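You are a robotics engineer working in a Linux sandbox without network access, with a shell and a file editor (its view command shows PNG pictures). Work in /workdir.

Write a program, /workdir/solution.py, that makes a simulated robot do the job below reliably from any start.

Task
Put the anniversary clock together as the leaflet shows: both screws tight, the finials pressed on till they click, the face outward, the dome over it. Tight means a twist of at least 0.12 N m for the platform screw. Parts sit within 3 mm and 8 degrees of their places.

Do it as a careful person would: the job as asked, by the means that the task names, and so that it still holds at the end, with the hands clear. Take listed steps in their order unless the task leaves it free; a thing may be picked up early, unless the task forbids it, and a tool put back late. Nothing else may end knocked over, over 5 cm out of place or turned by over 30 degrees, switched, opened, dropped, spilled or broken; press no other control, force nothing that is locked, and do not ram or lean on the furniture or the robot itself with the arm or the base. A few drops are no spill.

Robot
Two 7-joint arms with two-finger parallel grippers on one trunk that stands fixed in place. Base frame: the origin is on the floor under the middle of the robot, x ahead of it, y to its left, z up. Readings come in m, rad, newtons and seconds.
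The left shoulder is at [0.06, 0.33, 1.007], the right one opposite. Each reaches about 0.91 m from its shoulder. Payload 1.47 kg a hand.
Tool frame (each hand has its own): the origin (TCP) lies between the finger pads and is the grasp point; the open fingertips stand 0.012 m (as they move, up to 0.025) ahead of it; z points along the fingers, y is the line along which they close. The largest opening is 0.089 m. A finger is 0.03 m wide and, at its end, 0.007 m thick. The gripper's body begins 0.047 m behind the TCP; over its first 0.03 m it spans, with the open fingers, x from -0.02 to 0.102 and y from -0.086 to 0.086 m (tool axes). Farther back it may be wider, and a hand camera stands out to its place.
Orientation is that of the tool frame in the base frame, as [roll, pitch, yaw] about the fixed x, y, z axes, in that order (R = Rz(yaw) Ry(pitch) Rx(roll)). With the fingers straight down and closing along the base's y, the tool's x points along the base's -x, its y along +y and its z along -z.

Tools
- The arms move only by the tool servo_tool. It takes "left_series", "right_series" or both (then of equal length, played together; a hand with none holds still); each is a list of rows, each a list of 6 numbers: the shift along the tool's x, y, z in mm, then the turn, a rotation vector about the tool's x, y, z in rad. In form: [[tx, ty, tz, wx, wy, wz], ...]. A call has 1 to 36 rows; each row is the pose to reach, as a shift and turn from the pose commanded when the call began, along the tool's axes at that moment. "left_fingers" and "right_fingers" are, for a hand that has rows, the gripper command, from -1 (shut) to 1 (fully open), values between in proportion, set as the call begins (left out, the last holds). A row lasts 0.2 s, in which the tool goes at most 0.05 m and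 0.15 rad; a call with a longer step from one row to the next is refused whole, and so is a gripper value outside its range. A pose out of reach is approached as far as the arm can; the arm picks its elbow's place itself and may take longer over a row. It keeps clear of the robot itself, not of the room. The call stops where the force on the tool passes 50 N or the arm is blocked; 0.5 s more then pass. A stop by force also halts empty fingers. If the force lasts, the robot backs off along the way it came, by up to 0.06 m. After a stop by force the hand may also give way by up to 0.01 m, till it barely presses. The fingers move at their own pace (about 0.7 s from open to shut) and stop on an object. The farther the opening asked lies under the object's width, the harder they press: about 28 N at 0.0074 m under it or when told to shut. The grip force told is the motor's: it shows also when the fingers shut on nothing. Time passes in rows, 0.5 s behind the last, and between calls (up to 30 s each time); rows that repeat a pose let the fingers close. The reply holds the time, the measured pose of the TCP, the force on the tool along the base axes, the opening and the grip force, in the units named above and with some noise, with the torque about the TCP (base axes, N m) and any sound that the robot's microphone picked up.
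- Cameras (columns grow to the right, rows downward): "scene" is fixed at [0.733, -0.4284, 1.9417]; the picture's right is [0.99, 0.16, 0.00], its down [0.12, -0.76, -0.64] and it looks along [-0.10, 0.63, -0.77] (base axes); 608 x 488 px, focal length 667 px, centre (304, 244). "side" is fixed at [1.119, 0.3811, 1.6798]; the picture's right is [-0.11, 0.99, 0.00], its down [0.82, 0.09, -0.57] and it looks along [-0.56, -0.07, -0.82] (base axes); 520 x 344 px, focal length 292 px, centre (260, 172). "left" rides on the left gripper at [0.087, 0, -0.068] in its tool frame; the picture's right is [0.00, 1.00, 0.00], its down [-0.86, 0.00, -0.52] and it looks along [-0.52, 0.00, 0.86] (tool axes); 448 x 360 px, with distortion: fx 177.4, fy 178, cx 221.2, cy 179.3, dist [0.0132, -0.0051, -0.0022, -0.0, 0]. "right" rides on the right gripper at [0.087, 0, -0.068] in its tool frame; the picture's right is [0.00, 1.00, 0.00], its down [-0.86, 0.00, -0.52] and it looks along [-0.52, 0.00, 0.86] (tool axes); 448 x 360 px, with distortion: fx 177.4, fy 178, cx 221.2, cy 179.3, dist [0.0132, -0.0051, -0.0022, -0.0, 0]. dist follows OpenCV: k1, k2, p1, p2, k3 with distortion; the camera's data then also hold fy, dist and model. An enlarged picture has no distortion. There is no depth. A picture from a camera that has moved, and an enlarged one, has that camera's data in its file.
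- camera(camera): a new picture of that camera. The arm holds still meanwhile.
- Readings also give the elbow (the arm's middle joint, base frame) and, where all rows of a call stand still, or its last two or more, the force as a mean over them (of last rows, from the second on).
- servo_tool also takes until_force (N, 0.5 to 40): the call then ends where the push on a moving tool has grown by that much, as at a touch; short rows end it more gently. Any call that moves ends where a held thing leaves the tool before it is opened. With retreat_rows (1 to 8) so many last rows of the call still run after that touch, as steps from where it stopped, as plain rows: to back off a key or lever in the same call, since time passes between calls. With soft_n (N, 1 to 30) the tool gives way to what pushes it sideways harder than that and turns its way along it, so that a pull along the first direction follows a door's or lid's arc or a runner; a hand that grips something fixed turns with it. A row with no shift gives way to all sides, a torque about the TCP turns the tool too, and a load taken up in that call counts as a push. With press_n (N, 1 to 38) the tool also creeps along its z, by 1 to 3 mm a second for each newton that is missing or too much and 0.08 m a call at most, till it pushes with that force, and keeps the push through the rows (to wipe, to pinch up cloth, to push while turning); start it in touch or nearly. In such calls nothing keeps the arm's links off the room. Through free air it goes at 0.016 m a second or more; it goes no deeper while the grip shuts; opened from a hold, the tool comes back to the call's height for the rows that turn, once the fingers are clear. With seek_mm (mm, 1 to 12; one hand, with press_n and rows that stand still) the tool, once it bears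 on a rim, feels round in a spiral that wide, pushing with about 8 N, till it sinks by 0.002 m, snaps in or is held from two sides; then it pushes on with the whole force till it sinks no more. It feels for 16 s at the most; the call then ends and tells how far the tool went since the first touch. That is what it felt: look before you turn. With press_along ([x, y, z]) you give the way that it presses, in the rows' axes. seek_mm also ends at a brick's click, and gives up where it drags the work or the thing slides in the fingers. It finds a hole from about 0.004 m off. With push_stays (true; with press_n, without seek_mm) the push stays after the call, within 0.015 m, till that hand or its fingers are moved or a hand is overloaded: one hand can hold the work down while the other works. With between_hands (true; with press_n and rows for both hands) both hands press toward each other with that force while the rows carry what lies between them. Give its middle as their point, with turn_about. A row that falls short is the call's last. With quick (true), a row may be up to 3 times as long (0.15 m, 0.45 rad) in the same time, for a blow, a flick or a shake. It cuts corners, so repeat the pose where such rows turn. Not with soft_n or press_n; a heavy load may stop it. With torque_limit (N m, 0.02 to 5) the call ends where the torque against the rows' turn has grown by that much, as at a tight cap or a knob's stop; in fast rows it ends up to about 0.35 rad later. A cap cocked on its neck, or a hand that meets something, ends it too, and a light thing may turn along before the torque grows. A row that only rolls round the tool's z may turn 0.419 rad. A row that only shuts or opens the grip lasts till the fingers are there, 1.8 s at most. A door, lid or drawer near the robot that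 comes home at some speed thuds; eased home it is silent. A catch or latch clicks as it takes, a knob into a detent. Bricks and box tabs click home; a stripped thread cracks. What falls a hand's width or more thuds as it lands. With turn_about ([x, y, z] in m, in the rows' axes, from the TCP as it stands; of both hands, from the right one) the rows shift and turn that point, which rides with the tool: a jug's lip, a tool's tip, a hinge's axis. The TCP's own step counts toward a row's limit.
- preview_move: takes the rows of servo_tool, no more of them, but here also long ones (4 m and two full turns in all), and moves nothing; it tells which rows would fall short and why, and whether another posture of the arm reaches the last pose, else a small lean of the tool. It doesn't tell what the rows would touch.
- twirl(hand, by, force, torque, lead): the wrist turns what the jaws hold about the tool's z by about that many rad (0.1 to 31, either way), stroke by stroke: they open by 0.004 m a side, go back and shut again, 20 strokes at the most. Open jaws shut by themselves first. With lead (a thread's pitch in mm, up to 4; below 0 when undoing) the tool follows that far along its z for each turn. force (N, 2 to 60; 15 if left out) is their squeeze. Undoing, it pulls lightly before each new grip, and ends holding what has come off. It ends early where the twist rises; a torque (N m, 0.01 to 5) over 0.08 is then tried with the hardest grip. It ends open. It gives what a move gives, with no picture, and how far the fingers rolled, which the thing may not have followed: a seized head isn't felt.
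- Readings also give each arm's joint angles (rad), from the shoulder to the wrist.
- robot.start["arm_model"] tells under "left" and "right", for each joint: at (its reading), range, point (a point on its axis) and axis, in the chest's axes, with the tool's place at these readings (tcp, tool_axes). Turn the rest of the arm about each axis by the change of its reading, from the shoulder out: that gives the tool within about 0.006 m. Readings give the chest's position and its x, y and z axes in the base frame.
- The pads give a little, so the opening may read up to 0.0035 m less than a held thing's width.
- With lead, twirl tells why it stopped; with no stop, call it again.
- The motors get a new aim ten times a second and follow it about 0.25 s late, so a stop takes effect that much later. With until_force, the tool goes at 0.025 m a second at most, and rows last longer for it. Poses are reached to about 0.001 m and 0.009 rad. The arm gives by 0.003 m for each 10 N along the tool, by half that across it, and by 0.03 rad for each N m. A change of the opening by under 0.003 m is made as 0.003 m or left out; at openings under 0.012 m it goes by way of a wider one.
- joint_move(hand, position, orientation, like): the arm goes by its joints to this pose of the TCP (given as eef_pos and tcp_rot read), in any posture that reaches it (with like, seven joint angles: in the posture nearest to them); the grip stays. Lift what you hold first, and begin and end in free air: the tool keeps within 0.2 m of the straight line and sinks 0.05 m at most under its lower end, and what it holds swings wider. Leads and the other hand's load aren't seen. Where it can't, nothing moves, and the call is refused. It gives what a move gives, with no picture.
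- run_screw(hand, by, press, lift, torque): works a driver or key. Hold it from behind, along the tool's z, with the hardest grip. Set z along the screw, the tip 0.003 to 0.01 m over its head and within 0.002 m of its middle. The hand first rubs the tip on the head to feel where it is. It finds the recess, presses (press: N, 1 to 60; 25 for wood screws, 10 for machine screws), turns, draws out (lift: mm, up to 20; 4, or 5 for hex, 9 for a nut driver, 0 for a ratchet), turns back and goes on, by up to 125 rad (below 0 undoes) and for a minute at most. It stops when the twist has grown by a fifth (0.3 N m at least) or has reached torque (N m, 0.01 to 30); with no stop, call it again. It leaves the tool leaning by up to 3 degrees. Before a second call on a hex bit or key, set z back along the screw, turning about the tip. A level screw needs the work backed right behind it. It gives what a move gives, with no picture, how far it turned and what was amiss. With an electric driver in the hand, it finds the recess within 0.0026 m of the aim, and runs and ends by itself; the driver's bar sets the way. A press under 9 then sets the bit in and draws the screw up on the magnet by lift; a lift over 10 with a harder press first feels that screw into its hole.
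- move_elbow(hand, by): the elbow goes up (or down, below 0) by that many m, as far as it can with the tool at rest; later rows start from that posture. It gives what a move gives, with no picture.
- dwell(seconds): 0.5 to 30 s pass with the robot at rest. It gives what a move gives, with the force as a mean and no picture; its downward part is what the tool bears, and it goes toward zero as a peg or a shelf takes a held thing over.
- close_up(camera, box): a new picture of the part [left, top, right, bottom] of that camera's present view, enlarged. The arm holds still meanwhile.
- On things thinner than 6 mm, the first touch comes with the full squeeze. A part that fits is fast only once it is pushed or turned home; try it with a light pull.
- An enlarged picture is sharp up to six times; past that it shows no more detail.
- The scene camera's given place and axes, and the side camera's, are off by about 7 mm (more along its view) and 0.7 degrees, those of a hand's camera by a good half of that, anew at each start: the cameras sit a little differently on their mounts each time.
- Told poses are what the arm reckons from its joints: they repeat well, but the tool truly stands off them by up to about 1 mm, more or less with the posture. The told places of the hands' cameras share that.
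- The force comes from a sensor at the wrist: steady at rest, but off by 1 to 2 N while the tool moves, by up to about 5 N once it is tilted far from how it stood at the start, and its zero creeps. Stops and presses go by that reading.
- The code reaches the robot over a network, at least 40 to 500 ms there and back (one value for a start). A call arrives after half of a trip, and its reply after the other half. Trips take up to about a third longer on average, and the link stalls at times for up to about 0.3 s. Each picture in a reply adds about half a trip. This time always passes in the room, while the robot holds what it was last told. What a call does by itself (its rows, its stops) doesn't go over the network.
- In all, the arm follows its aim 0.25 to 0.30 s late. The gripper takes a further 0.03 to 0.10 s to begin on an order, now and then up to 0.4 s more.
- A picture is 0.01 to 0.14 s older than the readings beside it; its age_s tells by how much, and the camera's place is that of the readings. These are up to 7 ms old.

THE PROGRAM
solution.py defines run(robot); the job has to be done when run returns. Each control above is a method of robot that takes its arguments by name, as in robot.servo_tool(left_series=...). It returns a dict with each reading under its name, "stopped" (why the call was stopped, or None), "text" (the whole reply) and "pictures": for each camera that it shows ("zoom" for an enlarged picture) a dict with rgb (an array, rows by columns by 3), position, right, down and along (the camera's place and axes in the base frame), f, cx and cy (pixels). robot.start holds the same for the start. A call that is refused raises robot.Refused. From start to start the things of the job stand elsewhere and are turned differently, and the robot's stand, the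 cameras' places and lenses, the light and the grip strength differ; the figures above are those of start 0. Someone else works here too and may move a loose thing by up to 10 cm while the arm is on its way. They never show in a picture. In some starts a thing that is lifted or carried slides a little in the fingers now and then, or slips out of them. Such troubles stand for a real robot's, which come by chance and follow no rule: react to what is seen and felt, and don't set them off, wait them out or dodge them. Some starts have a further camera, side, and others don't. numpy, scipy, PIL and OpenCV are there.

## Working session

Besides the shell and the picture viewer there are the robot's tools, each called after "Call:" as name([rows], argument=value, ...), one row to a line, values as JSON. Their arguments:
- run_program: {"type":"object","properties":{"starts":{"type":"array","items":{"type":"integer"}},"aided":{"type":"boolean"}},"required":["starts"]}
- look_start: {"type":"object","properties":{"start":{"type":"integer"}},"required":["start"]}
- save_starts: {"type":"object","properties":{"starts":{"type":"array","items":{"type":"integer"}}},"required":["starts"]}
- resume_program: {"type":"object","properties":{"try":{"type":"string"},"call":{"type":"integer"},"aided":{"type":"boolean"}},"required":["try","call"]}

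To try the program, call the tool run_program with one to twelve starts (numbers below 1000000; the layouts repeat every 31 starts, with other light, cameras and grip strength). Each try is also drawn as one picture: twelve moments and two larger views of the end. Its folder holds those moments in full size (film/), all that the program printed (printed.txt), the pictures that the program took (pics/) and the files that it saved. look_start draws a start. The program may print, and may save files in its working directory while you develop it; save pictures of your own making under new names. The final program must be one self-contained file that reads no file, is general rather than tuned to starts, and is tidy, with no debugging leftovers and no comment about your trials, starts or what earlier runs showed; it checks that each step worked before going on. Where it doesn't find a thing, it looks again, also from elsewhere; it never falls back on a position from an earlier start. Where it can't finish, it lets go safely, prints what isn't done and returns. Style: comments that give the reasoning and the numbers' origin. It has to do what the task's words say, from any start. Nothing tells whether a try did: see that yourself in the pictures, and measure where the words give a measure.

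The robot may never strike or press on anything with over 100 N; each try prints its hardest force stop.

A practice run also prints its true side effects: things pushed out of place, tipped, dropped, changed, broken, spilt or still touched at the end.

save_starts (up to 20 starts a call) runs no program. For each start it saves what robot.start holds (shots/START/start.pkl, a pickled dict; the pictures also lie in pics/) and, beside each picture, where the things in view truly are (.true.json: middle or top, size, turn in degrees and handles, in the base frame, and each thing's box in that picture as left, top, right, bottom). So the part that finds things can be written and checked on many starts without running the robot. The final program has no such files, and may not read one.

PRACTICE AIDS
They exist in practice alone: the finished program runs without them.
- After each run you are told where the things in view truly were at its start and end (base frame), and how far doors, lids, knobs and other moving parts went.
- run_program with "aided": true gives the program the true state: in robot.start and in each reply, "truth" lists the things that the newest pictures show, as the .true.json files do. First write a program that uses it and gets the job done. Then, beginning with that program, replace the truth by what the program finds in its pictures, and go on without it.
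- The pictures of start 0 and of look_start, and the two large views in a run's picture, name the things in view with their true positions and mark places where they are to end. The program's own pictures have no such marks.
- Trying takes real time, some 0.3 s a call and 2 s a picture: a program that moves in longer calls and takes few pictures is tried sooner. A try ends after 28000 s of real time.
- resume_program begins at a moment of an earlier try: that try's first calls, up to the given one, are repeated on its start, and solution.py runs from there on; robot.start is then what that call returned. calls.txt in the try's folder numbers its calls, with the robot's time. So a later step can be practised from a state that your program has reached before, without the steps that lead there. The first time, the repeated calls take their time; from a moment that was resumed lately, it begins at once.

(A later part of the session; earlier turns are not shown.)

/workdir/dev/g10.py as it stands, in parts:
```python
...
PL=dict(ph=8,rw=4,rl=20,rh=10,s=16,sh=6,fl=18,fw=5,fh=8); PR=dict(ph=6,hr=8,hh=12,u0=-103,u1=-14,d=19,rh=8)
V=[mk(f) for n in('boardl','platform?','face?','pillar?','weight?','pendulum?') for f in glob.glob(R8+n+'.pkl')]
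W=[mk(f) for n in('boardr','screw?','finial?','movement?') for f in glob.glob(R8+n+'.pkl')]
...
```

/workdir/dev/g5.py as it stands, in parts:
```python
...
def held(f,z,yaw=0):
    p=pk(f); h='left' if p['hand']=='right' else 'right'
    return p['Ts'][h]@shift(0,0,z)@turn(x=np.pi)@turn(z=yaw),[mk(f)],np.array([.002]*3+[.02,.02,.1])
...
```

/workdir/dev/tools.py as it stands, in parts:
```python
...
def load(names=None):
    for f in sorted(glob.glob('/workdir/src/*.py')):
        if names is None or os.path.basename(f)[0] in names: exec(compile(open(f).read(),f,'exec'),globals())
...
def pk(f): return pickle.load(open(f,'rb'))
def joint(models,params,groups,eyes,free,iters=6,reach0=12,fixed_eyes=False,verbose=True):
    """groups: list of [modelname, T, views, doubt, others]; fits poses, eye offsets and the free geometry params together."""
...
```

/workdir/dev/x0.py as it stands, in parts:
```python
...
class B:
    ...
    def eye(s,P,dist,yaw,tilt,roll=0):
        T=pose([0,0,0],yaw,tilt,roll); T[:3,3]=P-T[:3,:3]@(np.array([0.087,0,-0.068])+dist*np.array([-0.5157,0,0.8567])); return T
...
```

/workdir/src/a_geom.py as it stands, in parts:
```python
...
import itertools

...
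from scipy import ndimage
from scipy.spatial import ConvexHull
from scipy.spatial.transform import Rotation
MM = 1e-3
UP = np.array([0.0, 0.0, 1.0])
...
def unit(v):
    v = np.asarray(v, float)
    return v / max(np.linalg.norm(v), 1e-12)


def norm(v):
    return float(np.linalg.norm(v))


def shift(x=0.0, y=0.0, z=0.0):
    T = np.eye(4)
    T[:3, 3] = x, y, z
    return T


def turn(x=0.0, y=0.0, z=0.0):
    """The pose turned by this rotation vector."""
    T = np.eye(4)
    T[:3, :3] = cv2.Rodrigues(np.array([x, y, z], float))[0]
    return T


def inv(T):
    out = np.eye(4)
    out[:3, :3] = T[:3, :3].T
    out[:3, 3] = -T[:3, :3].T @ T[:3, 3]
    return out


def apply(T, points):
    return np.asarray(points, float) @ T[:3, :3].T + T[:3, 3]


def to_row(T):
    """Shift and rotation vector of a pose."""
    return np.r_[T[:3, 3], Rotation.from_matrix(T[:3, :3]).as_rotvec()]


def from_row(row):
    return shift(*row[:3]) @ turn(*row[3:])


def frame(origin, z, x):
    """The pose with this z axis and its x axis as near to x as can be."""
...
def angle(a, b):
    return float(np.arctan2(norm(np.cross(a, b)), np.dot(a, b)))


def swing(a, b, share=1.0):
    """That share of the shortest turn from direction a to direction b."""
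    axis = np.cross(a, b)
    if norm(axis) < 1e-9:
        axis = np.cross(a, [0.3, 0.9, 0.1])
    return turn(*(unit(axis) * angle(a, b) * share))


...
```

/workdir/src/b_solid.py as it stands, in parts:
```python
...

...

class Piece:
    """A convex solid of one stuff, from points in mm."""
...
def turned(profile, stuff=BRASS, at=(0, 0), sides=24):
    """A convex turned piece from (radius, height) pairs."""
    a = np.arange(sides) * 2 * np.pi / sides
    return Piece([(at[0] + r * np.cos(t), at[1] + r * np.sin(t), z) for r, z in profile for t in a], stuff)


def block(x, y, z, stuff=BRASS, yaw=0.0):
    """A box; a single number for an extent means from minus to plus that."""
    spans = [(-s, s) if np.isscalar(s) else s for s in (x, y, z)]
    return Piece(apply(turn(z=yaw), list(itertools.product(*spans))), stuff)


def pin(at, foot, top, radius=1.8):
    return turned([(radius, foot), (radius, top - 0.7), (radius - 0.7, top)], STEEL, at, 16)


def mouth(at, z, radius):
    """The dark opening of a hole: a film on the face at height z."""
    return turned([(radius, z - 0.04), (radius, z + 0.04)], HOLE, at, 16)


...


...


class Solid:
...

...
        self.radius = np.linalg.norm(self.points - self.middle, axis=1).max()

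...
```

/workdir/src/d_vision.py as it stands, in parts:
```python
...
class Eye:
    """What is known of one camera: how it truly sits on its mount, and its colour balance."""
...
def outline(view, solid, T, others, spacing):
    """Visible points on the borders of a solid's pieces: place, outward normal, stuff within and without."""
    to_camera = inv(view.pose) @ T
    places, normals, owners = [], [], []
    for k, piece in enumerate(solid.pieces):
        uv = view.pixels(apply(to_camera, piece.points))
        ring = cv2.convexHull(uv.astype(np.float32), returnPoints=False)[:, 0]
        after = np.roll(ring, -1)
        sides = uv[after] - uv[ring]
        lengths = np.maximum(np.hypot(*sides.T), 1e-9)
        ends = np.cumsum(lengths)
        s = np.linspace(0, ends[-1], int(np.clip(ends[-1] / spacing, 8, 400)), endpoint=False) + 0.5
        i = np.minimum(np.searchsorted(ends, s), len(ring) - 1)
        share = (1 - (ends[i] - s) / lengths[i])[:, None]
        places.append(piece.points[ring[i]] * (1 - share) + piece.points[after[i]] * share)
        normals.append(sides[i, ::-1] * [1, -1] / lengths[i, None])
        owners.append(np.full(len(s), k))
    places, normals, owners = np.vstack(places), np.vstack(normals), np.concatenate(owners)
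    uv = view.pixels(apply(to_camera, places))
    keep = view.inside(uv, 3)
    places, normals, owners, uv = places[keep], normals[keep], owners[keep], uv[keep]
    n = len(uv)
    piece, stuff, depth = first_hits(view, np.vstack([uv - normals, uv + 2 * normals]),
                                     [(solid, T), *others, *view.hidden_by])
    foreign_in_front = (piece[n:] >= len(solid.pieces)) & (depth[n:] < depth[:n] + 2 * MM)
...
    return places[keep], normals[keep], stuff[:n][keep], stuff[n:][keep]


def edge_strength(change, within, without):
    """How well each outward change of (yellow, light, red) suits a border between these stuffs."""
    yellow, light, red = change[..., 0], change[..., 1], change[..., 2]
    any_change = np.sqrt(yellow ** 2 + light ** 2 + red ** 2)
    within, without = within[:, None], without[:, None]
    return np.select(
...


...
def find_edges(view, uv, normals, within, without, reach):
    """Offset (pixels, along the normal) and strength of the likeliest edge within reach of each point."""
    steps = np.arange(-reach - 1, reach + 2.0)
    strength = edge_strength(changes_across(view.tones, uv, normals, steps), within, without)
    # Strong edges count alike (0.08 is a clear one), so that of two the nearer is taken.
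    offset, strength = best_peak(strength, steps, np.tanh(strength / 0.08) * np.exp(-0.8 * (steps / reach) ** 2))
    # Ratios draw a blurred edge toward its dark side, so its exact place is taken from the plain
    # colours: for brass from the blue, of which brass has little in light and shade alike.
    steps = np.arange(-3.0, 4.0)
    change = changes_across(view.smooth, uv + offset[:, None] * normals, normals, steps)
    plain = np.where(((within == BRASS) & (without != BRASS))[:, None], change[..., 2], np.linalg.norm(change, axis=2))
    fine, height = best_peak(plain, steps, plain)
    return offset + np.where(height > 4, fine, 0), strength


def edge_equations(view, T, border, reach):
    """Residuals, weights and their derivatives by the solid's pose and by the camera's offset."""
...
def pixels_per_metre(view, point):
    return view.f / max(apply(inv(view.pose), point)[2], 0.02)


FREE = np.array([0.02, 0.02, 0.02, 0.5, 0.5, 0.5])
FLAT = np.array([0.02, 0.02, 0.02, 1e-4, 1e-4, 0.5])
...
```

```bash
cd /workdir; python - <<'E'
s=open('src/b_solid.py').read()
a=s.index('class Solid:')
s=s[:a]+'''def thinned(points, spacing):
    """One point for each cube of that size."""
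    return points[np.unique(np.floor(points / spacing).astype(int), axis=0, return_index=True)[1]]


def skin(piece, spacing):
    """Points all over a piece's surface."""
    out = [piece.points]
    for a, b, c in piece.points[ConvexHull(piece.points).simplices]:
        n = int(max(norm(a - b), norm(b - c), norm(c - a)) / spacing * 1.4) + 1
        i, j = np.triu_indices(n + 1)
        out.append(a + np.outer(i, b - a) / n + np.outer(n - j, c - a) / n)
    return thinned(np.vstack(out), spacing)


class Solid:
    """Pieces that show in a picture, and clear ones that are only in the way."""

    def __init__(self, pieces, clear=(), spacing=2 * MM):
        self.pieces, self.clear, self.spacing = list(pieces), list(clear), spacing
        self.points = np.vstack([p.points for p in self.pieces + self.clear])
        self.low, self.high = self.points.min(0), self.points.max(0)
        self.middle = (self.low + self.high) / 2
        self.radius = np.linalg.norm(self.points - self.middle, axis=1).max()

    @functools.cached_property
    def cloud(self):
        bulk = [p for p in self.pieces + self.clear if p.stuff != HOLE]
        return thinned(np.vstack([skin(p, self.spacing) for p in bulk]), self.spacing)


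'''
s=s.replace("BRASS, STEEL, HOLE, BLACK, BLUE, OTHER, NOTHING = range(7)","BRASS, STEEL, HOLE, BLACK, BLUE, WOOD, HEAD, DIAL, OTHER, NOTHING = range(10)")
open('src/b_solid.py','w').write(s)
s=open('src/a_geom.py').read().replace('import itertools','import functools\nimport itertools')
open('src/a_geom.py','w').write(s)
s=open('src/d_vision.py').read()
s=s.replace("[within == HOLE, without == HOLE, within == BRASS, within == BLACK, within == BLUE, without == BRASS],\n        [light, -light, -yellow, light, yellow, yellow], any_change)",
"[within == without, within == HOLE, without == HOLE, within == BRASS, within == BLACK, within == BLUE,\n         without == BRASS, (within == WOOD) & (without == BLUE)],\n        [any_change / 2, light, -light, -yellow, light, yellow, yellow, -yellow], any_change)")
s=s.replace("plain = np.where((within == BRASS)[:, None],","plain = np.where(((within == BRASS) & (without != BRASS))[:, None],")
s=s.replace("keep = (piece[:n] == owners) & (stuff[:n] != stuff[n:]) & (stuff[:n] != OTHER) & ~foreign_in_front",
"shows = (stuff[:n] != stuff[n:]) | (depth[n:] > depth[:n] + 6 * MM) & (piece[n:] >= len(solid.pieces))\n    keep = (piece[:n] == owners) & shows & (stuff[:n] != OTHER) & ~foreign_in_front")
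open('src/d_vision.py','w').write(s)
E
cat > src/c_models.py <<'E'
# ---------------------------------------------------------------- the kit, measured in the hand cameras' pictures
# Millimetres. A part's origin is the middle of its underside, and its z is up in the finished clock.

SIDES = (-1, 1)
ROD, ROD_TOP, PLINTH, LEDGE = 42.0, 95.4, 25.5, 16.3
ARM_PIN, ARM_TOP = 15.9, 9.7
PILLAR_HEIGHT, PLATFORM_THICK, CASE_TOP, SHANK = 65.8, 4.2, 36.0, 3.5
BOARD_THICK = 8 * MM

BASE = Solid([
    turned([(70.8, 0), (70.8, 6), (66.8, 10)], sides=96), turned([(66.8, 8), (66.8, LEDGE)], sides=64),
    turned([(58.7, LEDGE), (58.7, 23), (56.2, PLINTH)], sides=64), block(15, 15, (PLINTH, 32.5)),
    *[turned([(4, PLINTH), (4, ROD_TOP)], STEEL, (s * ROD, 0)) for s in SIDES],
    *[mouth((s * ROD, 0), ROD_TOP, 2.65) for s in SIDES]], spacing=3 * MM)

PENDULUM = Solid([
    block(4.9, 4.9, (0, 7.3)), *[block(27.2, 2.75, (7.3, ARM_TOP), yaw=s * np.pi / 4) for s in SIDES],
    turned([(2.95, ARM_TOP), (2.95, 34)]), turned([(2.95, 34), (6.45, 37), (6.45, 52.8), (1.5, 58)]),
    turned([(1.5, 58), (1.5, 62.5)]),
    *[pin((x * ARM_PIN, y * ARM_PIN), ARM_TOP, 23, 1.9) for x in SIDES for y in SIDES]])

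WEIGHT = Solid([turned([(5, 0), (7.6, 2.8), (8, 5.5), (8, 10.3), (7.6, 13), (5, 15.8)]),
                mouth((0, 0), 0, 2.6), mouth((0, 0), 15.8, 2.6)])

PILLAR = Solid([
    turned([(6.9, 6), (6.9, PILLAR_HEIGHT - 6)]), turned([(7.9, 0), (7.9, 4), (6.4, 6.5)]),
    turned([(7.9, PILLAR_HEIGHT), (7.9, PILLAR_HEIGHT - 4), (6.4, PILLAR_HEIGHT - 6.5)]),
    mouth((0, 0), 0, 4.6), mouth((0, 0), PILLAR_HEIGHT, 4.6)])

PLATFORM = Solid([
    block(52, 14, (0, PLATFORM_THICK)), *[pin((s * 12, 0), PLATFORM_THICK, 12.5) for s in SIDES],
    *[turned([(4.6, -0.04), (4.6, PLATFORM_THICK + 0.04)], HEAD, (s * ROD, 0), 16) for s in SIDES]])

SCREW = Solid([
    turned([(2.2, 0), (2.2, SHANK)], HEAD), turned([(6, SHANK), (6, 4.1)], STEEL),
    turned([(4.5, 4.1), (4.5, 6.4), (3.4, 7.8)], HEAD)], spacing=1.5 * MM)

# The channel for the face runs along the movement's -y side, between two stops and behind two lips.
MOVEMENT = Solid([
    block(24, 11, (0, CASE_TOP)), block(28.4, (-18, -11), (0, 3)),
    *[block((s * 21, s * 28.4), (-18, -15), (0, 21.3)) for s in SIDES],
    *[block((s * 25.6, s * 28.4), (-15, -11), (0, 21.3)) for s in SIDES],
    *[pin((s * 17, 2), CASE_TOP, 42.5) for s in SIDES]])

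FINIAL = Solid([turned([(5.85, 0), (5.85, 16.1), (2.5, 19.1)]), turned([(2.5, 19.1), (4.1, 22.5), (0.7, 31)])])

# The dial is on the face's -y side.
FACE = Solid([
    Piece([(s * x, y, z) for s in SIDES for y in (-1.5, 1.5)
           for x, z in [(23.3, 0), (24.8, 1.5), (24.8, 48.9), (13, 55.4), (0.1, 57.4)]], BRASS),
    Piece([(22 * np.cos(a), y, 27 + 22 * np.sin(a)) for a in np.arange(32) * np.pi / 16 for y in (-1.6, -1.4)], DIAL)])

DOME = Solid(
    [turned([(9.5, 193.6), (11, 192), (11, 180), (7, 175.3)]), turned([(7, 175.3), (14.5, 171.5), (14.5, 170)]),
     *[Piece([(r * np.cos(t), r * np.sin(t), z) for t in (a, a + np.pi / 16) for r in (62.5, 63.7) for z in (0, 5.4)],
             BRASS) for a in np.arange(32) * np.pi / 16]],
    [turned([(63.5, 0), (63.5, 130), (57, 147), (42, 161), (22, 169), (8, 171)], OTHER)], 4 * MM)


def board(fixtures):
    """A blue board, with its origin in the middle of its top; x runs to the right as the robot sees it."""
    return Solid([block(135, 130, (-0.1, 0), BLUE), block(135, 130, (-8, -0.1), OTHER), *fixtures])


LEFT_BOARD = board([
    *[turned([(1.8, 0), (1.8, 8)], WOOD, (x, -90), 8) for x in (-90, -40, 10, 60)],
    *[block((x - 4, x + 4), (55, 95), (0, 9.5), WOOD) for x in (-75, -15)],
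    block((68.5, 101.5), 16.5, (0, 7), WOOD), block((55, 95), (80, 90), (0, 9), WOOD)])

RIGHT_BOARD = board([
    *[turned([(1.8, 0), (1.8, 6)], WOOD, (100, y), 8) for y in (40, 95)],
    *[turned([(8, 0), (8, 12.4)], WOOD, (x, -100)) for x in (60, 105)],
    *[block((-104, -14), (y - 2.5, y + 2.5), (0, 7), WOOD) for y in (-70, -110)],
    # The screwdriver in its cradle: handle and blade, as boxes that leave it room to roll.
    block((-112, -50), (-109, -71), (0, 33), OTHER), block((-50, -10), (-95, -85), (0, 21), OTHER)])


# ---------------------------------------------------------------- the hand

CAMERA_MOUNT = frame([0.0865, 0, -0.0676], [-0.517, 0, 0.856], [0, 1, 0])
FULL_OPENING = 0.089
FINGER_HALF, FINGER_CORNER = 15.7, 3.5


def fingertip(opening):
    """How far the tips stand ahead of the TCP: 12 mm when open, and they swing on links of 55 mm."""
    return 0.012 + np.sqrt(0.055 ** 2 - (opening / 2 - 0.009) ** 2) - 0.042


def finger_plate(half, y, z, corner):
    arc = np.linspace(0, np.pi / 2, 4)
    rim = [(half - corner + corner * np.cos(a), z[1] - corner + corner * np.sin(a)) for a in arc] + [(half, z[0])]
    return Piece([(s * x, side, height) for s in SIDES for x, height in rim for side in y], BLACK)


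@functools.lru_cache(maxsize=64)
def _fingers(tenths):
    h, tip = tenths / 20, fingertip(tenths * 1e-4) / MM
    return Solid([piece for s in SIDES for piece in (
        finger_plate(14.7, (s * h, s * (h + 2.1)), (tip - 38, tip - 1.4), 3),
        finger_plate(FINGER_HALF, (s * (h + 2.1), s * (h + 7)), (tip - 38, tip), 4),
        finger_plate(7.8, (s * (h + 7), s * (h + 13.9)), (tip - 50, tip - 8.7), 5),
        block(14, (s * (h + 1), s * (h + 22)), (tip - 62, tip - 32), OTHER))])


def fingers(opening):
    """The fingers as they show in a picture: pad, plate, boss and joint."""
    return _fingers(round(opening * 1e4))


def hand_boxes(opening, gap=None):
    """Low and high corners of boxes round the hand's +y half; the fingers come first.

    With gap, the fingers' boxes cover all openings from that one up.
    """
    h, tip = opening / 2 / MM, fingertip(opening if gap is None else gap) / MM
    inner = h if gap is None else gap / 2 / MM
    return np.array([
        [(-FINGER_HALF, inner, tip - 41), (FINGER_HALF, h + 7, tip)],
        [(-9, inner, tip - 41), (9, h + 14.5, tip - 8.7)],
        [(-15, inner, tip - 70), (15, h + 20, tip - 39)],
        [(-14, h + 20, tip - 75), (14, h + 36, tip - 50)],
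        [(-9, h + 36, -100), (9, h + 53, tip - 60)],
        [(-28, -54, -100), (34, 54, -47)],          # body
        [(-42, -54, -290), (42, 54, -100)],         # body and wrist
        [(-59, -19, -125), (-28, 19, -80)],         # connector
        [(66, -26, -102), (118, 26, -55)],          # camera
        [(34, -14, -130), (90, 14, -85)]]) * MM     # its bracket


def box_gaps(points, boxes, rounded=0):
    """The least distance of the points from each box; the first so many boxes have a finger's round corners."""
    if not len(points):
        return np.full(len(boxes), 1.0)
    over = np.abs(points[None] - boxes.mean(1)[:, None]) - np.diff(boxes, axis=1) / 2
    r = FINGER_CORNER * MM
    x, z = over[:rounded, :, 0] + r, over[:rounded, :, 2] + r
    over[:rounded, :, 0] = np.hypot(np.maximum(x, 0), np.maximum(z, 0)) + np.minimum(np.maximum(x, z), 0) - r
    over[:rounded, :, 2] = -1
    outside = np.maximum(over, 0)
    return (np.sqrt(np.einsum("bpk,bpk->bp", outside, outside)) + np.minimum(over.max(2), 0)).min(1)


def hand_corners(boxes):
    """The points of the hand that could touch a flat top first."""
    (_, inner, _), (half, outer, tip) = boxes[0]
    r = FINGER_CORNER * MM
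    tips = [(s * (half - r + r * np.cos(a)), y, tip - r + r * np.sin(a))
            for s in SIDES for y in (inner, outer) for a in np.linspace(0, np.pi / 2, 5)]
    points = np.vstack([tips] + [list(itertools.product(*box.T)) for box in boxes[1:]])
    return np.vstack([points, points * [1, -1, 1]])


E
cat > src/e_arm.py <<'E'
# ---------------------------------------------------------------- the arms

ARM_SPAN = 0.636    # shoulder to wrist with the elbow nearly straight (0.649 at the very most)
WRIST_LIMIT = 2.85  # the last joint stops a little short of half a turn to each side


class Trouble(Exception):
    """A step did not work; the caller looks again and tries anew."""


def cross(a, b):
    return np.stack([a[..., 1] * b[..., 2] - a[..., 2] * b[..., 1], a[..., 2] * b[..., 0] - a[..., 0] * b[..., 2],
                     a[..., 0] * b[..., 1] - a[..., 1] * b[..., 0]], -1)


def lengths(v):
    return np.sqrt((v * v).sum(-1))


class Arm:
    def __init__(self, link, name):
        self.link, self.name, self.eye = link, name, Eye()
        self.shoulder = np.array(link.reply["chest position"]) + [0.06, 0.33 if name == "left" else -0.33, 0]
        self.held = None    # (thing, its pose in the tool frame)

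    def reading(self, key):
        return np.array(self.link.reply[f"{self.name}_{key}"], float)

    @property
    def pose(self):
        T = shift(*self.reading("eef_pos"))
        T[:3, :3] = Rotation.from_euler("xyz", self.reading("tcp_rot")).as_matrix()
        return T

    @property
    def opening(self):
        return float(np.clip(self.reading("gripper_width"), 0, FULL_OPENING))

    # The wrist's last two axes cross 247 mm behind the TCP, and the forearm ends 76 mm aside from there.
    def wrist(self, T):
        z = T[..., :3, 2]
        hub = T[..., :3, 3] - 0.247 * z
        aside = hub - self.shoulder
        aside = aside - z * (aside * z).sum(-1, keepdims=True)
        return hub - 0.076 * aside / np.maximum(lengths(aside), 1e-6)[..., None]

    def neutral_x(self, position, z):
        """Where the tool's x points with the last joint at zero: away from the shoulder, swung along with z."""
        out = (position - 0.247 * z - self.shoulder) * [1, 1, 0]
        out = out / lengths(out)[..., None]
        return out - (z - UP) * ((out * z).sum(-1) / np.maximum(1 - z[..., 2], 1e-6))[..., None]

    def twist(self, T):
        z, x = T[..., :3, 2], T[..., :3, 0]
        u = self.neutral_x(T[..., :3, 3], z)
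        return np.arctan2((cross(u, x) * z).sum(-1), (u * x).sum(-1))

    def strain(self, T):
        """How awkward each pose is for this arm; infinite where it can't be taken."""
        wrist, twist = self.wrist(T), np.abs(self.twist(T))
        span, out = lengths(wrist - self.shoulder), lengths((wrist - self.shoulder)[..., :2])
        inward = -(T[..., :2, 2] * (wrist - self.shoulder)[..., :2]).sum(-1) / out
        possible = (span < ARM_SPAN) & (out > 0.19) & (twist < WRIST_LIMIT) & (inward < 0.8) & (T[..., 2, 2] < 0.1)
        return np.where(possible, np.maximum(span - 0.6, 0) * 12 + 0.08 * twist + np.maximum(twist - 2.3, 0)
                        + np.maximum(0.26 - out, 0) * 10 + np.maximum(inward, 0), np.inf)

    def posed(self, position, z, twist):
        position, z = np.asarray(position, float), unit(z)
        return frame(position, z, self.neutral_x(position, z)) @ turn(z=twist)

    def between(self, A, B, step=0.04):
        """Poses from A to B, turning the way round that the last joint allows; none more than 0.14 rad apart."""
        a, b, way = self.twist(A), self.twist(B), norm(A[:3, 3] - B[:3, 3])
        n = int(np.ceil(max(way / step, (angle(A[:3, 2], B[:3, 2]) + abs(a - b) + 2.5 * way) / 0.135, 1)))
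        while True:
            poses = [self.posed(A[:3, 3] + (B[:3, 3] - A[:3, 3]) * s,
                                swing(A[:3, 2], B[:3, 2], s)[:3, :3] @ A[:3, 2], a + (b - a) * s)
                     for s in np.arange(1, n + 1) / n]
            if all(np.trace(P[:3, :3].T @ Q[:3, :3]) > 1 + 2 * np.cos(0.14) for P, Q in zip([A] + poses, poses)):
                return poses
            n += 2

    def play(self, poses, opening=None, **options):
        """Go through the poses. Returns why the arm stopped short, or None."""
        poses = list(poses)
        if opening is not None:
            options[f"{self.name}_fingers"] = float(np.clip(2 * opening / FULL_OPENING - 1, -1, 1))
        while poses:
            here, rows = inv(self.pose), []
            while poses and len(rows) < 36:
                row = to_row(here @ poses[0])
                if rows and norm(row[3:]) > 2.6:
                    break
                rows.append([float(v) for v in row * [1000, 1000, 1000, 1, 1, 1]])
                poses.pop(0)
            why = self.link.call("servo_tool", **{f"{self.name}_series": rows}, **options)
            if why:
                return why
        return None

    def go(self, *stations, opening=None, step=0.04, **options):
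        poses = [self.pose]
        for T in stations:
            poses += self.between(poses[-1], T, step)
        return self.play(poses[1:] + poses[-1:], opening, **options)

    def grip(self, opening):
        self.play([self.pose], opening)


class Link:
    """The robot, and the newest readings that it gave."""

    def __init__(self, robot):
        self.robot, self.reply = robot, robot.start

    def call(self, tool, **arguments):
        """Run a tool that moves; returns why it ended early, or None."""
        try:
            self.reply = getattr(self.robot, tool)(**arguments)
        except self.robot.Refused as refusal:
            raise Trouble(f"{tool} was refused: {refusal}")
        return self.reply["stopped"] or next((key for key in self.reply if "out of reach" in key), None)


E
```

```text
(no output)
```

```bash
cd /workdir; cat > /tmp/t.py <<'E'
exec(open('/workdir/dev/tools.py').read()); t=time.time(); load('abcde'); print(time.time()-t); np.set_printoptions(suppress=True,linewidth=200)
class R: pass
for s in range(20):
    r=R(); r.start=pk('shots/%d/start.pkl'%s); L=Link(r); o=[]
    for h in HANDS:
        a=Arm(L,h); p=r.start['pictures'][h]; M=inv(a.pose)@frame(p['position'],p['along'],np.array(p['right']))
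        o+=[(to_row(inv(CAMERA_MOUNT)@M)*1000).round(1),p['f'],p['cx'],p['cy'],p['rgb'].shape[:2]]
    print(s,*o)
t=time.time()
for n in 'BASE PENDULUM WEIGHT PILLAR PLATFORM SCREW MOVEMENT FINIAL FACE DOME'.split(): print(n,len(globals()[n].cloud),round(time.time()-t,2))
E
python /tmp/t.py
```

```text
0.3770925998687744
0 [ 0.4  0.   0.4  1.5  0.  -2. ] 177.4 221.2 179.3 (360, 448) [-0.1  0.5  0.2  1.4 -0.1 -0.3] 177.4 221.2 179.3 (360, 448)
1 [-0.5 -0.5 -0.2 -0.1  0.3  1.2] 177.4 221.2 179.3 (360, 448) [-0.1  0.  -0.3 -0.7 -0.6 -0.1] 177.4 221.2 179.3 (360, 448)
2 [ 0.3 -0.1  0.4 -0.3  0.4  0.1] 177.4 221.2 179.3 (360, 448) [ 0.1  0.4  0.   2.1 -0.4 -0.4] 177.4 221.2 179.3 (360, 448)
3 [ 0.1 -0.1  0.2 -1.  -0.  -0.9] 177.4 221.2 179.3 (360, 448) [ 0.1 -0.1 -0.2 -1.3 -0.3 -0.2] 177.4 221.2 179.3 (360, 448)
4 [0.6 0.1 0.1 1.  1.2 0.3] 177.4 221.2 179.3 (360, 448) [ 0.2  0.2 -0.3  1.   0.3 -1.5] 177.4 221.2 179.3 (360, 448)
5 [-0.1 -0.1  0.1 -0.4 -0.5 -1.8] 177.4 221.2 179.3 (360, 448) [-0.   0.2 -0.3 -0.8 -1.1 -0.5] 177.4 221.2 179.3 (360, 448)
6 [-0.3 -0.   0.4 -0.4  0.2  0.2] 177.4 221.2 179.3 (360, 448) [-0.2  0.4 -0.  -0.   0.   0.5] 177.4 221.2 179.3 (360, 448)
7 [ 0.2 -0.8 -0.2  0.  -1.6  1.1] 177.4 221.2 179.3 (360, 448) [-0.2  0.  -0.4  0.2  0.5  1.1] 177.4 221.2 179.3 (360, 448)
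8 [-0.3 -0.7  0.   0.1  0.3 -0.7] 177.4 221.2 179.3 (360, 448) [ 0.1 -0.2 -0.1  0.8 -0.8 -0.2] 177.4 221.2 179.3 (360, 448)
9 [-0.1  0.   0.4 -1.8  0.2  0. ] 177.4 221.2 179.3 (360, 448) [ 0.2  0.3  0.9 -1.2 -2.1  0.2] 177.4 221.2 179.3 (360, 448)
10 [0.2 0.2 0.1 1.3 0.5 0.4] 177.4 221.2 179.3 (360, 448) [ 0.1 -0.1 -0.2  0.7  1.2 -0.1] 177.4 221.2 179.3 (360, 448)
11 [-0.3 -0.4 -0.  -0.9  0.5  0.2] 177.4 221.2 179.3 (360, 448) [-0.2 -0.1 -0.1 -1.9  0.1 -0.1] 177.4 221.2 179.3 (360, 448)
12 [-0.5 -0.8  0.4 -0.4  1.4  0.2] 177.4 221.2 179.3 (360, 448) [-0.3  0.  -0.5 -0.   0.3 -0.3] 177.4 221.2 179.3 (360, 448)
13 [ 0.6  0.   0.   0.8  2.7 -0.4] 177.4 221.2 179.3 (360, 448) [ 0.4 -0.  -0.  -0.9  1.8 -0.4] 177.4 221.2 179.3 (360, 448)
14 [ 0.3 -0.4 -0.1 -0.8 -1.3 -0.1] 177.4 221.2 179.3 (360, 448) [-0.1 -0.1 -0.3 -0.9 -0.4 -0.8] 177.4 221.2 179.3 (360, 448)
15 [-0.3  0.2  0.3  0.6 -0.3  1. ] 177.4 221.2 179.3 (360, 448) [ 0.1  0.3 -0.1 -0.2  0.5  0.6] 177.4 221.2 179.3 (360, 448)
16 [ 0.5 -0.2  0.3 -0.7  0.7 -0.4] 177.4 221.2 179.3 (360, 448) [ 0.3  0.3 -0.1 -0.8  1.3 -0.8] 177.4 221.2 179.3 (360, 448)
17 [ 0.3 -0.3 -0.3 -0.1 -0.6 -1.3] 177.4 221.2 179.3 (360, 448) [ 0.2 -0.1 -0.3  0.6  0.  -0.8] 177.4 221.2 179.3 (360, 448)
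18 [-0.2  0.   0.1 -2.2  1.2 -1. ] 177.4 221.2 179.3 (360, 448) [-0.3  0.3  0.1 -2.3  1.1  0.2] 177.4 221.2 179.3 (360, 448)
19 [ 0.2 -0.1  0.1  1.1 -0.2  3.2] 177.4 221.2 179.3 (360, 448) [ 0.6  0.2 -0.1 -0.2 -0.2  1.9] 177.4 221.2 179.3 (360, 448)
BASE 9645 0.44
PENDULUM 1112 0.49
WEIGHT 272 0.5
PILLAR 1052 0.53
PLATFORM 1997 0.56
SCREW 177 0.57
MOVEMENT 2365 0.59
FINIAL 304 0.6
FACE 1454 0.63
DOME 6440 0.71
```

```bash
cd /workdir; python - <<'E'
s=open('src/c_models.py').read()
s=s.replace('''    return Solid([block(135, 130, (-0.1, 0), BLUE), block(135, 130, (-8, -0.1), OTHER), *fixtures])
''','''    solid = Solid([block(135, 130, (-0.1, 0), BLUE), block(135, 130, (-8, -0.1), OTHER), *fixtures])
    # Its flat top counts as ground; only the rim and the fixtures are obstacles.
    top = skin(solid.pieces[0], 2 * MM)
    solid.cloud = np.vstack([top[(np.abs(top[:, :2]) > [0.133, 0.128]).any(1)], Solid(fixtures).cloud])
    return solid
''')
open('src/c_models.py','w').write(s)
s=open('src/d_vision.py').read()
a=s.index('FREE = np')
s=s[:a]+'''def belief(doubt, axes=np.eye(4)):
    """Inverse covariance of a solid's pose, from doubts (m, rad) in axes that are given in the solid's frame."""
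    R, p = axes[:3, :3].T, axes[:3, 3]
    A = np.block([[R, R @ np.cross(np.eye(3), p).T], [np.zeros((3, 3)), R]]) / np.asarray(doubt)[:, None]
    return A.T @ A


FREE = belief([0.005, 0.005, 0.005, 0.3, 0.3, 0.3])
FLAT = belief([0.005, 0.005, 0.005, 1e-3, 1e-3, 0.3])


def weighed_edges(view, T, solid, border, reach, progress):
    """Edge equations of one view, looking less far for edges as the fit goes on.

    All points of a view err together by about 0.06 mm or 0.2 pixels, however many there are.
    """
    scale = pixels_per_metre(view, apply(T, solid.middle))
    far = max(reach * scale, 3)
    span = int(min(far * (3 / far) ** progress, 40))
    offset, weight, by_pose, by_eye = edge_equations(view, T, border, span)
    found = (np.abs(offset) < max(1.5, 0.25 * MM * scale)) & (weight > 0.15)
    weight = weight / (1 + (offset / (0.3 * span)) ** 2) * 2 / (max(len(weight), 40) * max(0.2, 6e-5 * scale) ** 2)
    return offset, weight, by_pose, by_eye, found


def fit(solid, T, views, prior=FREE, others=(), reach=3 * MM, rounds=4, spacing=5):
    """Move a solid from T till its outline lies on the edges in the views.

    Returns the pose, and the share of the outline that has an edge under it.
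    """
    guess, share = T, 0.0
    for k in range(rounds):
        borders = [(v, outline(v, solid, T, others, spacing)) for v in views]
        borders = [(v, b) for v, b in borders if len(b[0]) > 3]
        if not borders:
            return T, 0.0
        for _ in range(3):
            H, g, hits = prior.copy(), -prior @ to_row(inv(guess) @ T), []
            for view, border in borders:
                offset, weight, J, _, found = weighed_edges(view, T, solid, border, reach, k / max(rounds - 1, 1))
                H += J.T @ (J * weight[:, None])
                g += J.T @ (weight * offset)
                hits.append(found)
            T = T @ from_row(np.linalg.solve(H, g))
            share = float(np.concatenate(hits).mean())
    return T, share


def calibrate(eye, sightings, reach, rounds=6):
    """Fit the camera's offset on its mount together with the poses of things that it saw.

    sightings: [solid, pose, views, prior] each; the poses are updated in place.
    """
    guesses, n = [s[1] for s in sightings], 6 * len(sightings)
    mount = belief([0.004, 0.004, 0.004, 0.007, 0.007, 0.007])
    for k in range(rounds):
        H, g = np.zeros((n + 6, n + 6)), np.zeros(n + 6)
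        H[n:, n:], g[n:] = mount, -mount @ to_row(eye.offset)
        for i, (solid, T, views, prior) in enumerate(sightings):
            own = np.arange(6 * i, 6 * i + 6)
            both = np.r_[own, n:n + 6]
            H[np.ix_(own, own)] += prior
            g[own] -= prior @ to_row(inv(guesses[i]) @ T)
            for view in views:
                border = outline(view, solid, T, (), 6)
                if len(border[0]) > 3:
                    offset, weight, by_pose, by_eye, _ = weighed_edges(view, T, solid, border, reach, k / (rounds - 1))
                    J = np.c_[by_pose, by_eye]
                    H[np.ix_(both, both)] += J.T @ (J * weight[:, None])
                    g[both] += J.T @ (weight * offset)
        steps = np.linalg.solve(H, g).reshape(-1, 6)
        for sighting, step in zip(sightings, steps):
            sighting[1] = sighting[1] @ from_row(step)
        eye.offset = eye.offset @ from_row(steps[-1])


'''
open('src/d_vision.py','w').write(s)
E
cat > src/f_world.py <<'E'
# ---------------------------------------------------------------- kinds of part, and how each can be held

def spins(n):
    return np.array([turn(z=2 * np.pi * k / n) for k in range(n)])


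class Grip:
    """The tool's pose in a part's frame when the pads, this far apart, hold it at this point."""

    def __init__(self, pose, point, width, cost):
        self.pose, self.point, self.width, self.cost = pose, point, width, cost
        self.axial = pose[2, 2] < -0.999


class Hold:
    """A place to pinch (mm): height on the part's axis, azimuths of the closing line, width between the pads.

    depths: how far the fingertips may pass that place, the best first; leans: the angles (degrees)
    that the fingers may make with the part's axis.
    """

    def __init__(self, height, azimuths, width, depths, leans=range(0, 91, 15), cost=0.0, offsets=(0, 6, 10)):
        self.height, self.azimuths, self.width, self.depths = height, azimuths, width, depths
        self.leans, self.cost, self.offsets = leans, cost, offsets

    def grips(self, solid):
        point, width = np.array([0, 0, self.height * MM]), self.width * MM
        boxes = hand_boxes(width)
        for bearing, lean, offset, depth in itertools.product(
                self.azimuths, {s * a for a in self.leans for s in SIDES},
                {s * x for x in self.offsets for s in SIDES}, self.depths):
            pose = (shift(*point) @ turn(z=np.radians(bearing - 90)) @ turn(y=np.pi + np.radians(lean))
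                    @ shift(-offset * MM, 0, depth * MM - fingertip(width)))
            own = apply(inv(pose), solid.cloud)
            own[:, 1] = np.abs(own[:, 1])
            gaps = box_gaps(own, boxes, 1)
            if gaps[:3].min() > -0.3 * MM and gaps[3:].min() > 4 * MM:
                yield Grip(pose, point, width, self.cost + abs(lean) / 90 + (offset / 16) ** 2
                           + 0.25 * self.depths.index(depth))


class Kind:
    """symmetry: the turns that leave the part looking the same."""

    def __init__(self, name, solid, symmetry, holds):
        self.name, self.solid, self.symmetry, self.holds = name, solid, symmetry, holds
        self.round = len(symmetry) > 4

    @functools.cached_property
    def grips(self):
        return [grip for hold in self.holds for grip in hold.grips(self.solid)]


def with_ends_swapped(turns, height):
    return np.concatenate([turns, turns @ shift(z=height * MM) @ turn(y=np.pi)])


ROUND = spins(24)
KINDS = {kind.name: kind for kind in [
    Kind("base", BASE, spins(2), []),
    Kind("pendulum", PENDULUM, spins(4), [Hold(45, (0, 22.5, 45, 67.5), 12.9, (7,), range(0, 76, 15), offsets=(0, 8))]),
    Kind("weight", WEIGHT, with_ends_swapped(ROUND, 15.8), [Hold(7.9, (90,), 16, (5.5, 4))]),
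    Kind("pillar", PILLAR, with_ends_swapped(ROUND, PILLAR_HEIGHT), [
        Hold(PILLAR_HEIGHT - 2, (90,), 15.8, (16,), (0,), offsets=(0,)),
        Hold(38, (90,), 13.8, (5,), (60, 75, 90), 0.3, (0,)),
        Hold(38, (90,), 15.8, (5,), (15, 30, 45), 0.5, (0, 8))]),
    Kind("platform", PLATFORM, spins(2), [
        Hold(2.1, (90,), 28, (6, 3, 1.3), (0, 10, 20, 30, 45), offsets=(0, 11)),
        Hold(8.8, (0,), 27.6, (4,), (0, 10, 20, 30, 45), 1.0, (0, 11))]),
    Kind("screw", SCREW, ROUND, [
        Hold(5.3, (90,), 9, (1.1,), (0,), offsets=(0, 5, 8.5)),
        Hold(3.8, (90,), 12, (3,), range(0, 181, 10), 1.5, (0, 11.5))]),
    Kind("movement", MOVEMENT, spins(1), [
        Hold(26, (90, 270), 22, (10, 5), range(0, 91, 15), offsets=(0, 8)),
        Hold(30, (0, 180), 48, (6,), range(0, 91, 15), 0.6, (0, 8))]),
    Kind("finial", FINIAL, ROUND, [Hold(10, (90,), 11.7, (6.5, 4))]),
    Kind("face", FACE, spins(1), [Hold(42, (0, 180), 49.6, (7, 4), (0, 15, 30, 45), offsets=(0, 9)),
                                  Hold(30, (0, 180), 49.6, (1,), (90,), 1.0, (0,))]),
    Kind("dome", DOME, ROUND, [Hold(186, (90,), 22, (8, 5), range(0, 61, 15))])]}


class Thing:
    def __init__(self, solid, pose, kind=None):
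        self.solid, self.pose, self.kind = solid, pose, kind
        self.host = None    # what it is fitted on

    @property
    def middle(self):
        return apply(self.pose, self.solid.middle)

    @property
    def placed(self):
        return self.solid, self.pose


def part(name, pose):
    return Thing(KINDS[name].solid, pose, KINDS[name])


# ---------------------------------------------------------------- what stands where, and the room left for a hand

class World:
    def __init__(self, table):
        self.table, self.boards, self.scenery, self.parts = table, [], [], []

    @property
    def things(self):
        return self.boards + self.scenery + self.parts

    def ground(self, points):
        """Height of the table or board under each point."""
        points = np.asarray(points, float)
        z = np.full(points.shape[:-1], self.table)
        for b in self.boards:
            on = (np.abs(apply(inv(b.pose), points)[..., :2]) < b.solid.high[:2]).all(-1)
            z = np.where(on, self.table + BOARD_THICK, z)
        return z

    def near(self, point, radius, but=()):
        """(solid, pose) of the things about a point, to be drawn with one that is being fitted."""
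        return [t.placed for t in self.things if t not in but and norm(t.middle - point) < radius + t.solid.radius]


class Room:
    """The world's obstacles as points: all of them near the fingers, one in 10 mm for the rest of the hand."""

    def __init__(self, world, but=(), extra=()):
        self.world = world
        clouds = [apply(T, solid.cloud) for solid, T in [t.placed for t in world.things if t not in but] + list(extra)]
        self.fine = np.vstack(clouds + [np.zeros((1, 3))])
        self.tree, self.coarse = cKDTree(self.fine), thinned(self.fine, 0.01)

    def gap(self, T, boxes, corners, exact=True):
        """Room between the hand and the things, and between the fingers and the ground.

        Only the fingers may come really close: the rest of the hand is known less well.
        """
        to_tool = inv(T)
        far = apply(to_tool, self.coarse)
        far = far[(np.abs(far) < [0.15, 0.13, 0.33]).all(1)]
        far[:, 1] = np.abs(far[:, 1])
        gaps = box_gaps(far, boxes) - 5 * MM
        if exact and gaps[:3].min() < 8 * MM:
            low, high = boxes[:3, 0].min(0), boxes[:3, 1].max(0)
            close = apply(to_tool, self.fine[self.tree.query_ball_point(
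                apply(T, [0, 0, (low[2] + high[2]) / 2]), np.hypot(high[1], 0.039) + 8 * MM)]).reshape(-1, 3)
            close[:, 1] = np.abs(close[:, 1])
            gaps[:3] = np.minimum(box_gaps(close, boxes[:3], 1) - [0, 0, 1.5 * MM], 8 * MM)
        points = apply(T, corners)
        height = points[:, 2] - self.world.ground(points) - np.where(corners[:, 2] < -0.04, 6 * MM, 0)
        return gaps.min(), height.min()

    def load_gap(self, solid, T):
        """Room round the bounding box of a thing that is carried."""
        points = apply(inv(T), self.coarse)
        lowest = apply(T, solid.points)
        return min(box_gaps(points, np.array([[solid.low, solid.high]]))[0] - 3 * MM,
                   (lowest[:, 2] - self.world.ground(lowest)).min())

    def free(self, arm, T, opening):
        """Room for the hand, its load and the forearm on the way somewhere."""
        boxes, corners = hand_shape(round(opening, 3))
        gap = min(self.gap(T, boxes, corners, exact=False))
        if arm.held:
            gap = min(gap, self.load_gap(arm.held[0].solid, T @ arm.held[1]))
        wrist = arm.wrist(T)
        forearm = wrist + np.outer([0, 0.25, 0.5], arm.shoulder + 0.25 * UP - wrist)
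        return min(gap, lengths(self.coarse[:, None] - forearm).min() - 0.06)


@functools.lru_cache(maxsize=256)
def hand_shape(opening, gap=None):
    boxes = hand_boxes(opening, gap)
    return boxes, hand_corners(boxes)


def route(arm, room, start, goal, opening):
    """Stations of a short way between two poses that keeps 15 mm from everything, or as much as its ends do."""
    wanted = min(0.015, room.free(arm, start, opening) - 2 * MM, room.free(arm, goal, opening) - 2 * MM)

    def lifted(T, height, back):
        out = T.copy()
        out[:3, 3] += back * unit((arm.shoulder - T[:3, 3]) * [1, 1, 0])
        out[2, 3] = max(out[2, 3], height)
        return out

    def passable(A, B):
        poses = arm.between(A, B)
        return (np.isfinite(arm.strain(np.array(poses[:-1] + [B]))[:-1]).all()
                and all(room.free(arm, T, opening) > wanted for T in arm.between(A, B, 0.02)[:-1]))

    if passable(start, goal):
        return [goal]
    low = min(start[2, 3], goal[2, 3])
    exits = [(rise + 1.2 * back, low + rise, back) for rise in (0.03, 0.06, 0.1, 0.14, 0.18, 0.23, 0.29, 0.36)
             for back in (0, 0.04, 0.08, 0.14, 0.22)]

    @functools.cache
    def leg(end, height, back):
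        """Stations from an end up to that height: straight up while the arm reaches, then back toward the shoulder."""
        T = (start, goal)[end]
        top = lifted(T, height, back)
        for share in (1, 0.6, 0.3, 0) if back else (1,):
            knee = lifted(T, T[2, 3] + share * (height - T[2, 3]), 0)
            if all(np.isfinite(arm.strain(S)) and room.free(arm, S, opening) > wanted for S in (knee, top)) \
                    and passable(T, knee) and passable(knee, top):
                return [knee, top]
        return None

    for _, height, back in sorted(exits):
        up, down = (next(filter(None, (leg(end, height, b) for b in (0, 0.04, 0.08, 0.14, 0.22) if b >= back)), None)
                    for end in (0, 1))
        if up and down and passable(up[-1], down[-1]):
            return up + down[::-1] + [goal]
    raise Trouble("no free way for the hand")


# ---------------------------------------------------------------- choosing a grip

OPEN_BY = 6 * MM    # round a part that is to be picked up
LET_GO_BY = 4 * MM  # from one that is set down


def tightness(gap, ample, least):
    return np.inf if gap < least else 2.0 * max(1 - gap / ample, 0) ** 2


class Stances:
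    """The ways for one arm to have a part at one of some poses, with each grip; coming and going straight up."""

    def __init__(self, arm, room, grips, poses, rise, spare, costs=0.0):
        self.arm, self.room, self.grips, self.poses, self.rise, self.spare = arm, room, grips, poses, rise, spare
        self.tools = poses[None] @ np.array([g.pose for g in grips])[:, None]
        lean = np.arccos(np.clip(-self.tools[..., 2, 2], -1, 1))
        roll = np.arcsin(np.minimum(np.abs(self.tools[..., 2, 1]), 1))
        self.rough = (np.maximum(arm.strain(self.tools), arm.strain(shift(z=rise) @ self.tools))
                      + 0.3 * lean + 2 * roll + np.where(roll > 0.5, np.inf, 0) + costs)
        for g, grip in enumerate(grips):
            corners = hand_shape(grip.width + spare, grip.width)[1]
            lowest = (self.tools[g, :, 2, :3] @ corners.T).min(1) + self.tools[g, :, 2, 3]
            self.rough[g, lowest < room.world.table + 0.4 * MM] = np.inf
        self.bound = self.rough.min(1)

    @functools.cache
    def best(self, g):
        """Cost and number of the best pose for this grip."""
        shape, best = hand_shape(self.grips[g].width + self.spare, self.grips[g].width), (np.inf, None)
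        for k in np.argsort(self.rough[g])[:40]:
            if self.rough[g, k] >= best[0]:
                break
            gap, height = self.room.gap(self.tools[g, k], *shape)
            cost = self.rough[g, k] + tightness(gap, 5 * MM, 0.5 * MM) + tightness(height, 2 * MM, 0.4 * MM) / 2
            for up in np.arange(0.012, self.rise + 0.011, 0.012):
                if cost < best[0]:
                    higher = self.room.gap(shift(z=up) @ self.tools[g, k], *shape)[0]
                    if higher < gap:
                        cost, gap = cost + tightness(higher, 5 * MM, 0.5 * MM), higher
            best = min(best, (cost, k), key=lambda pair: pair[0])
        return best


class Plan:
    def __init__(self, cost=np.inf, arm=None, grip=None, taken=None, put=None):
        """taken, put: the part's pose as it is picked up and set down."""
        self.cost, self.arm, self.grip, self.taken, self.put = cost, arm, grip, taken, put


def best_plan(take, put, limit=np.inf):
    """The cheapest grip that suits both ends of a carry, if one costs less than the limit."""
    plan = Plan(limit)
    bounds = np.array([g.cost for g in take.grips]) + take.bound + put.bound
    for g in np.argsort(bounds):
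        if bounds[g] >= plan.cost:
            break
        cost, k = take.best(g)
        if cost + take.grips[g].cost + put.bound[g] < plan.cost:
            more, j = put.best(g)
            if cost + more + take.grips[g].cost < plan.cost:
                plan = Plan(cost + more + take.grips[g].cost, take.arm, take.grips[g], take.poses[k], put.poses[j])
    return plan


E
sed -i 's/from scipy.spatial import ConvexHull/from scipy.spatial import ConvexHull, cKDTree/' src/a_geom.py
cat > /tmp/t.py <<'E'
exec(open('/workdir/dev/tools.py').read()); load('abcdef'); np.set_printoptions(suppress=True,linewidth=200,precision=3)
for n,k in KINDS.items():
    t=time.time(); print(n,len(k.grips),round(time.time()-t,2),sorted({int(round(np.degrees(angle(g.pose[:3,2],-UP)))) for g in k.grips}))
class R: pass
r=R(); r.start=pk('shots/1/start.pkl'); L=Link(r); arm=Arm(L,'left')
W=World(.74); B=shift(.605,.03,.74)@turn(z=1.3)
W.parts=[part('base',B),part('pendulum',B@shift(z=PLINTH*MM))]
seats=[B@shift(x*ARM_PIN*MM,y*ARM_PIN*MM,(PLINTH+ARM_TOP)*MM) for x,y in((1,1),(-1,-1),(1,-1),(-1,1))]
for S in seats:
    t=time.time(); K=KINDS['weight']; room=Room(W)
    put=Stances(arm,room,K.grips,S@ROUND,.03,LET_GO_BY); take=Stances(arm,room,K.grips,shift(.6,.4,.74)@ROUND,.03,OPEN_BY)
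    p=best_plan(take,put); T=p.put@p.grip.pose
    print(round(p.cost,2),to_row(inv(p.grip.pose))*[1000,1000,1000,1,1,1],np.array(room.gap(T,*hand_shape(.02,.016)))*1000,(inv(B)@T)[:3,1],time.time()-t)
    W.parts.append(part('weight',S))
E
python /tmp/t.py
```

```text
base 0 0.0 []
pendulum 132 0.14 [0, 15, 30, 45, 60, 75]
weight 130 0.04 [0, 15, 30, 45, 60, 75, 90]
pillar 25 0.06 [0, 15, 30, 45, 60, 75, 90]
platform 92 0.15 [0, 10, 20, 30, 45]
screw 116 0.03 [0, 10, 20, 30, 40, 50, 60, 70, 80, 90, 100, 110, 120, 130, 140, 150, 160, 170, 180]
movement 126 0.34 [0, 15, 30, 45, 60, 75, 90]
finial 130 0.05 [0, 15, 30, 45, 60, 75, 90]
face 88 0.11 [0, 15, 30, 45, 90]
dome 66 0.42 [0, 15, 30, 45, 60]
0.8 [10.     0.    27.391 -0.    -3.142 -0.   ] [ 2.819 37.6  ] [-1.  0.  0.] 0.7328052520751953
0.8 [-10.      0.     27.391  -0.     -3.142  -0.   ] [ 2.819 37.6  ] [-1.  0.  0.] 0.27971768379211426Traceback (most recent call last):
  File "/tmp/t.py", line 12, in <module>
    p=best_plan(take,put); T=p.put@p.grip.pose
                                   ^^^^^^^^^^^
AttributeError: 'NoneType' object has no attribute 'pose'
```

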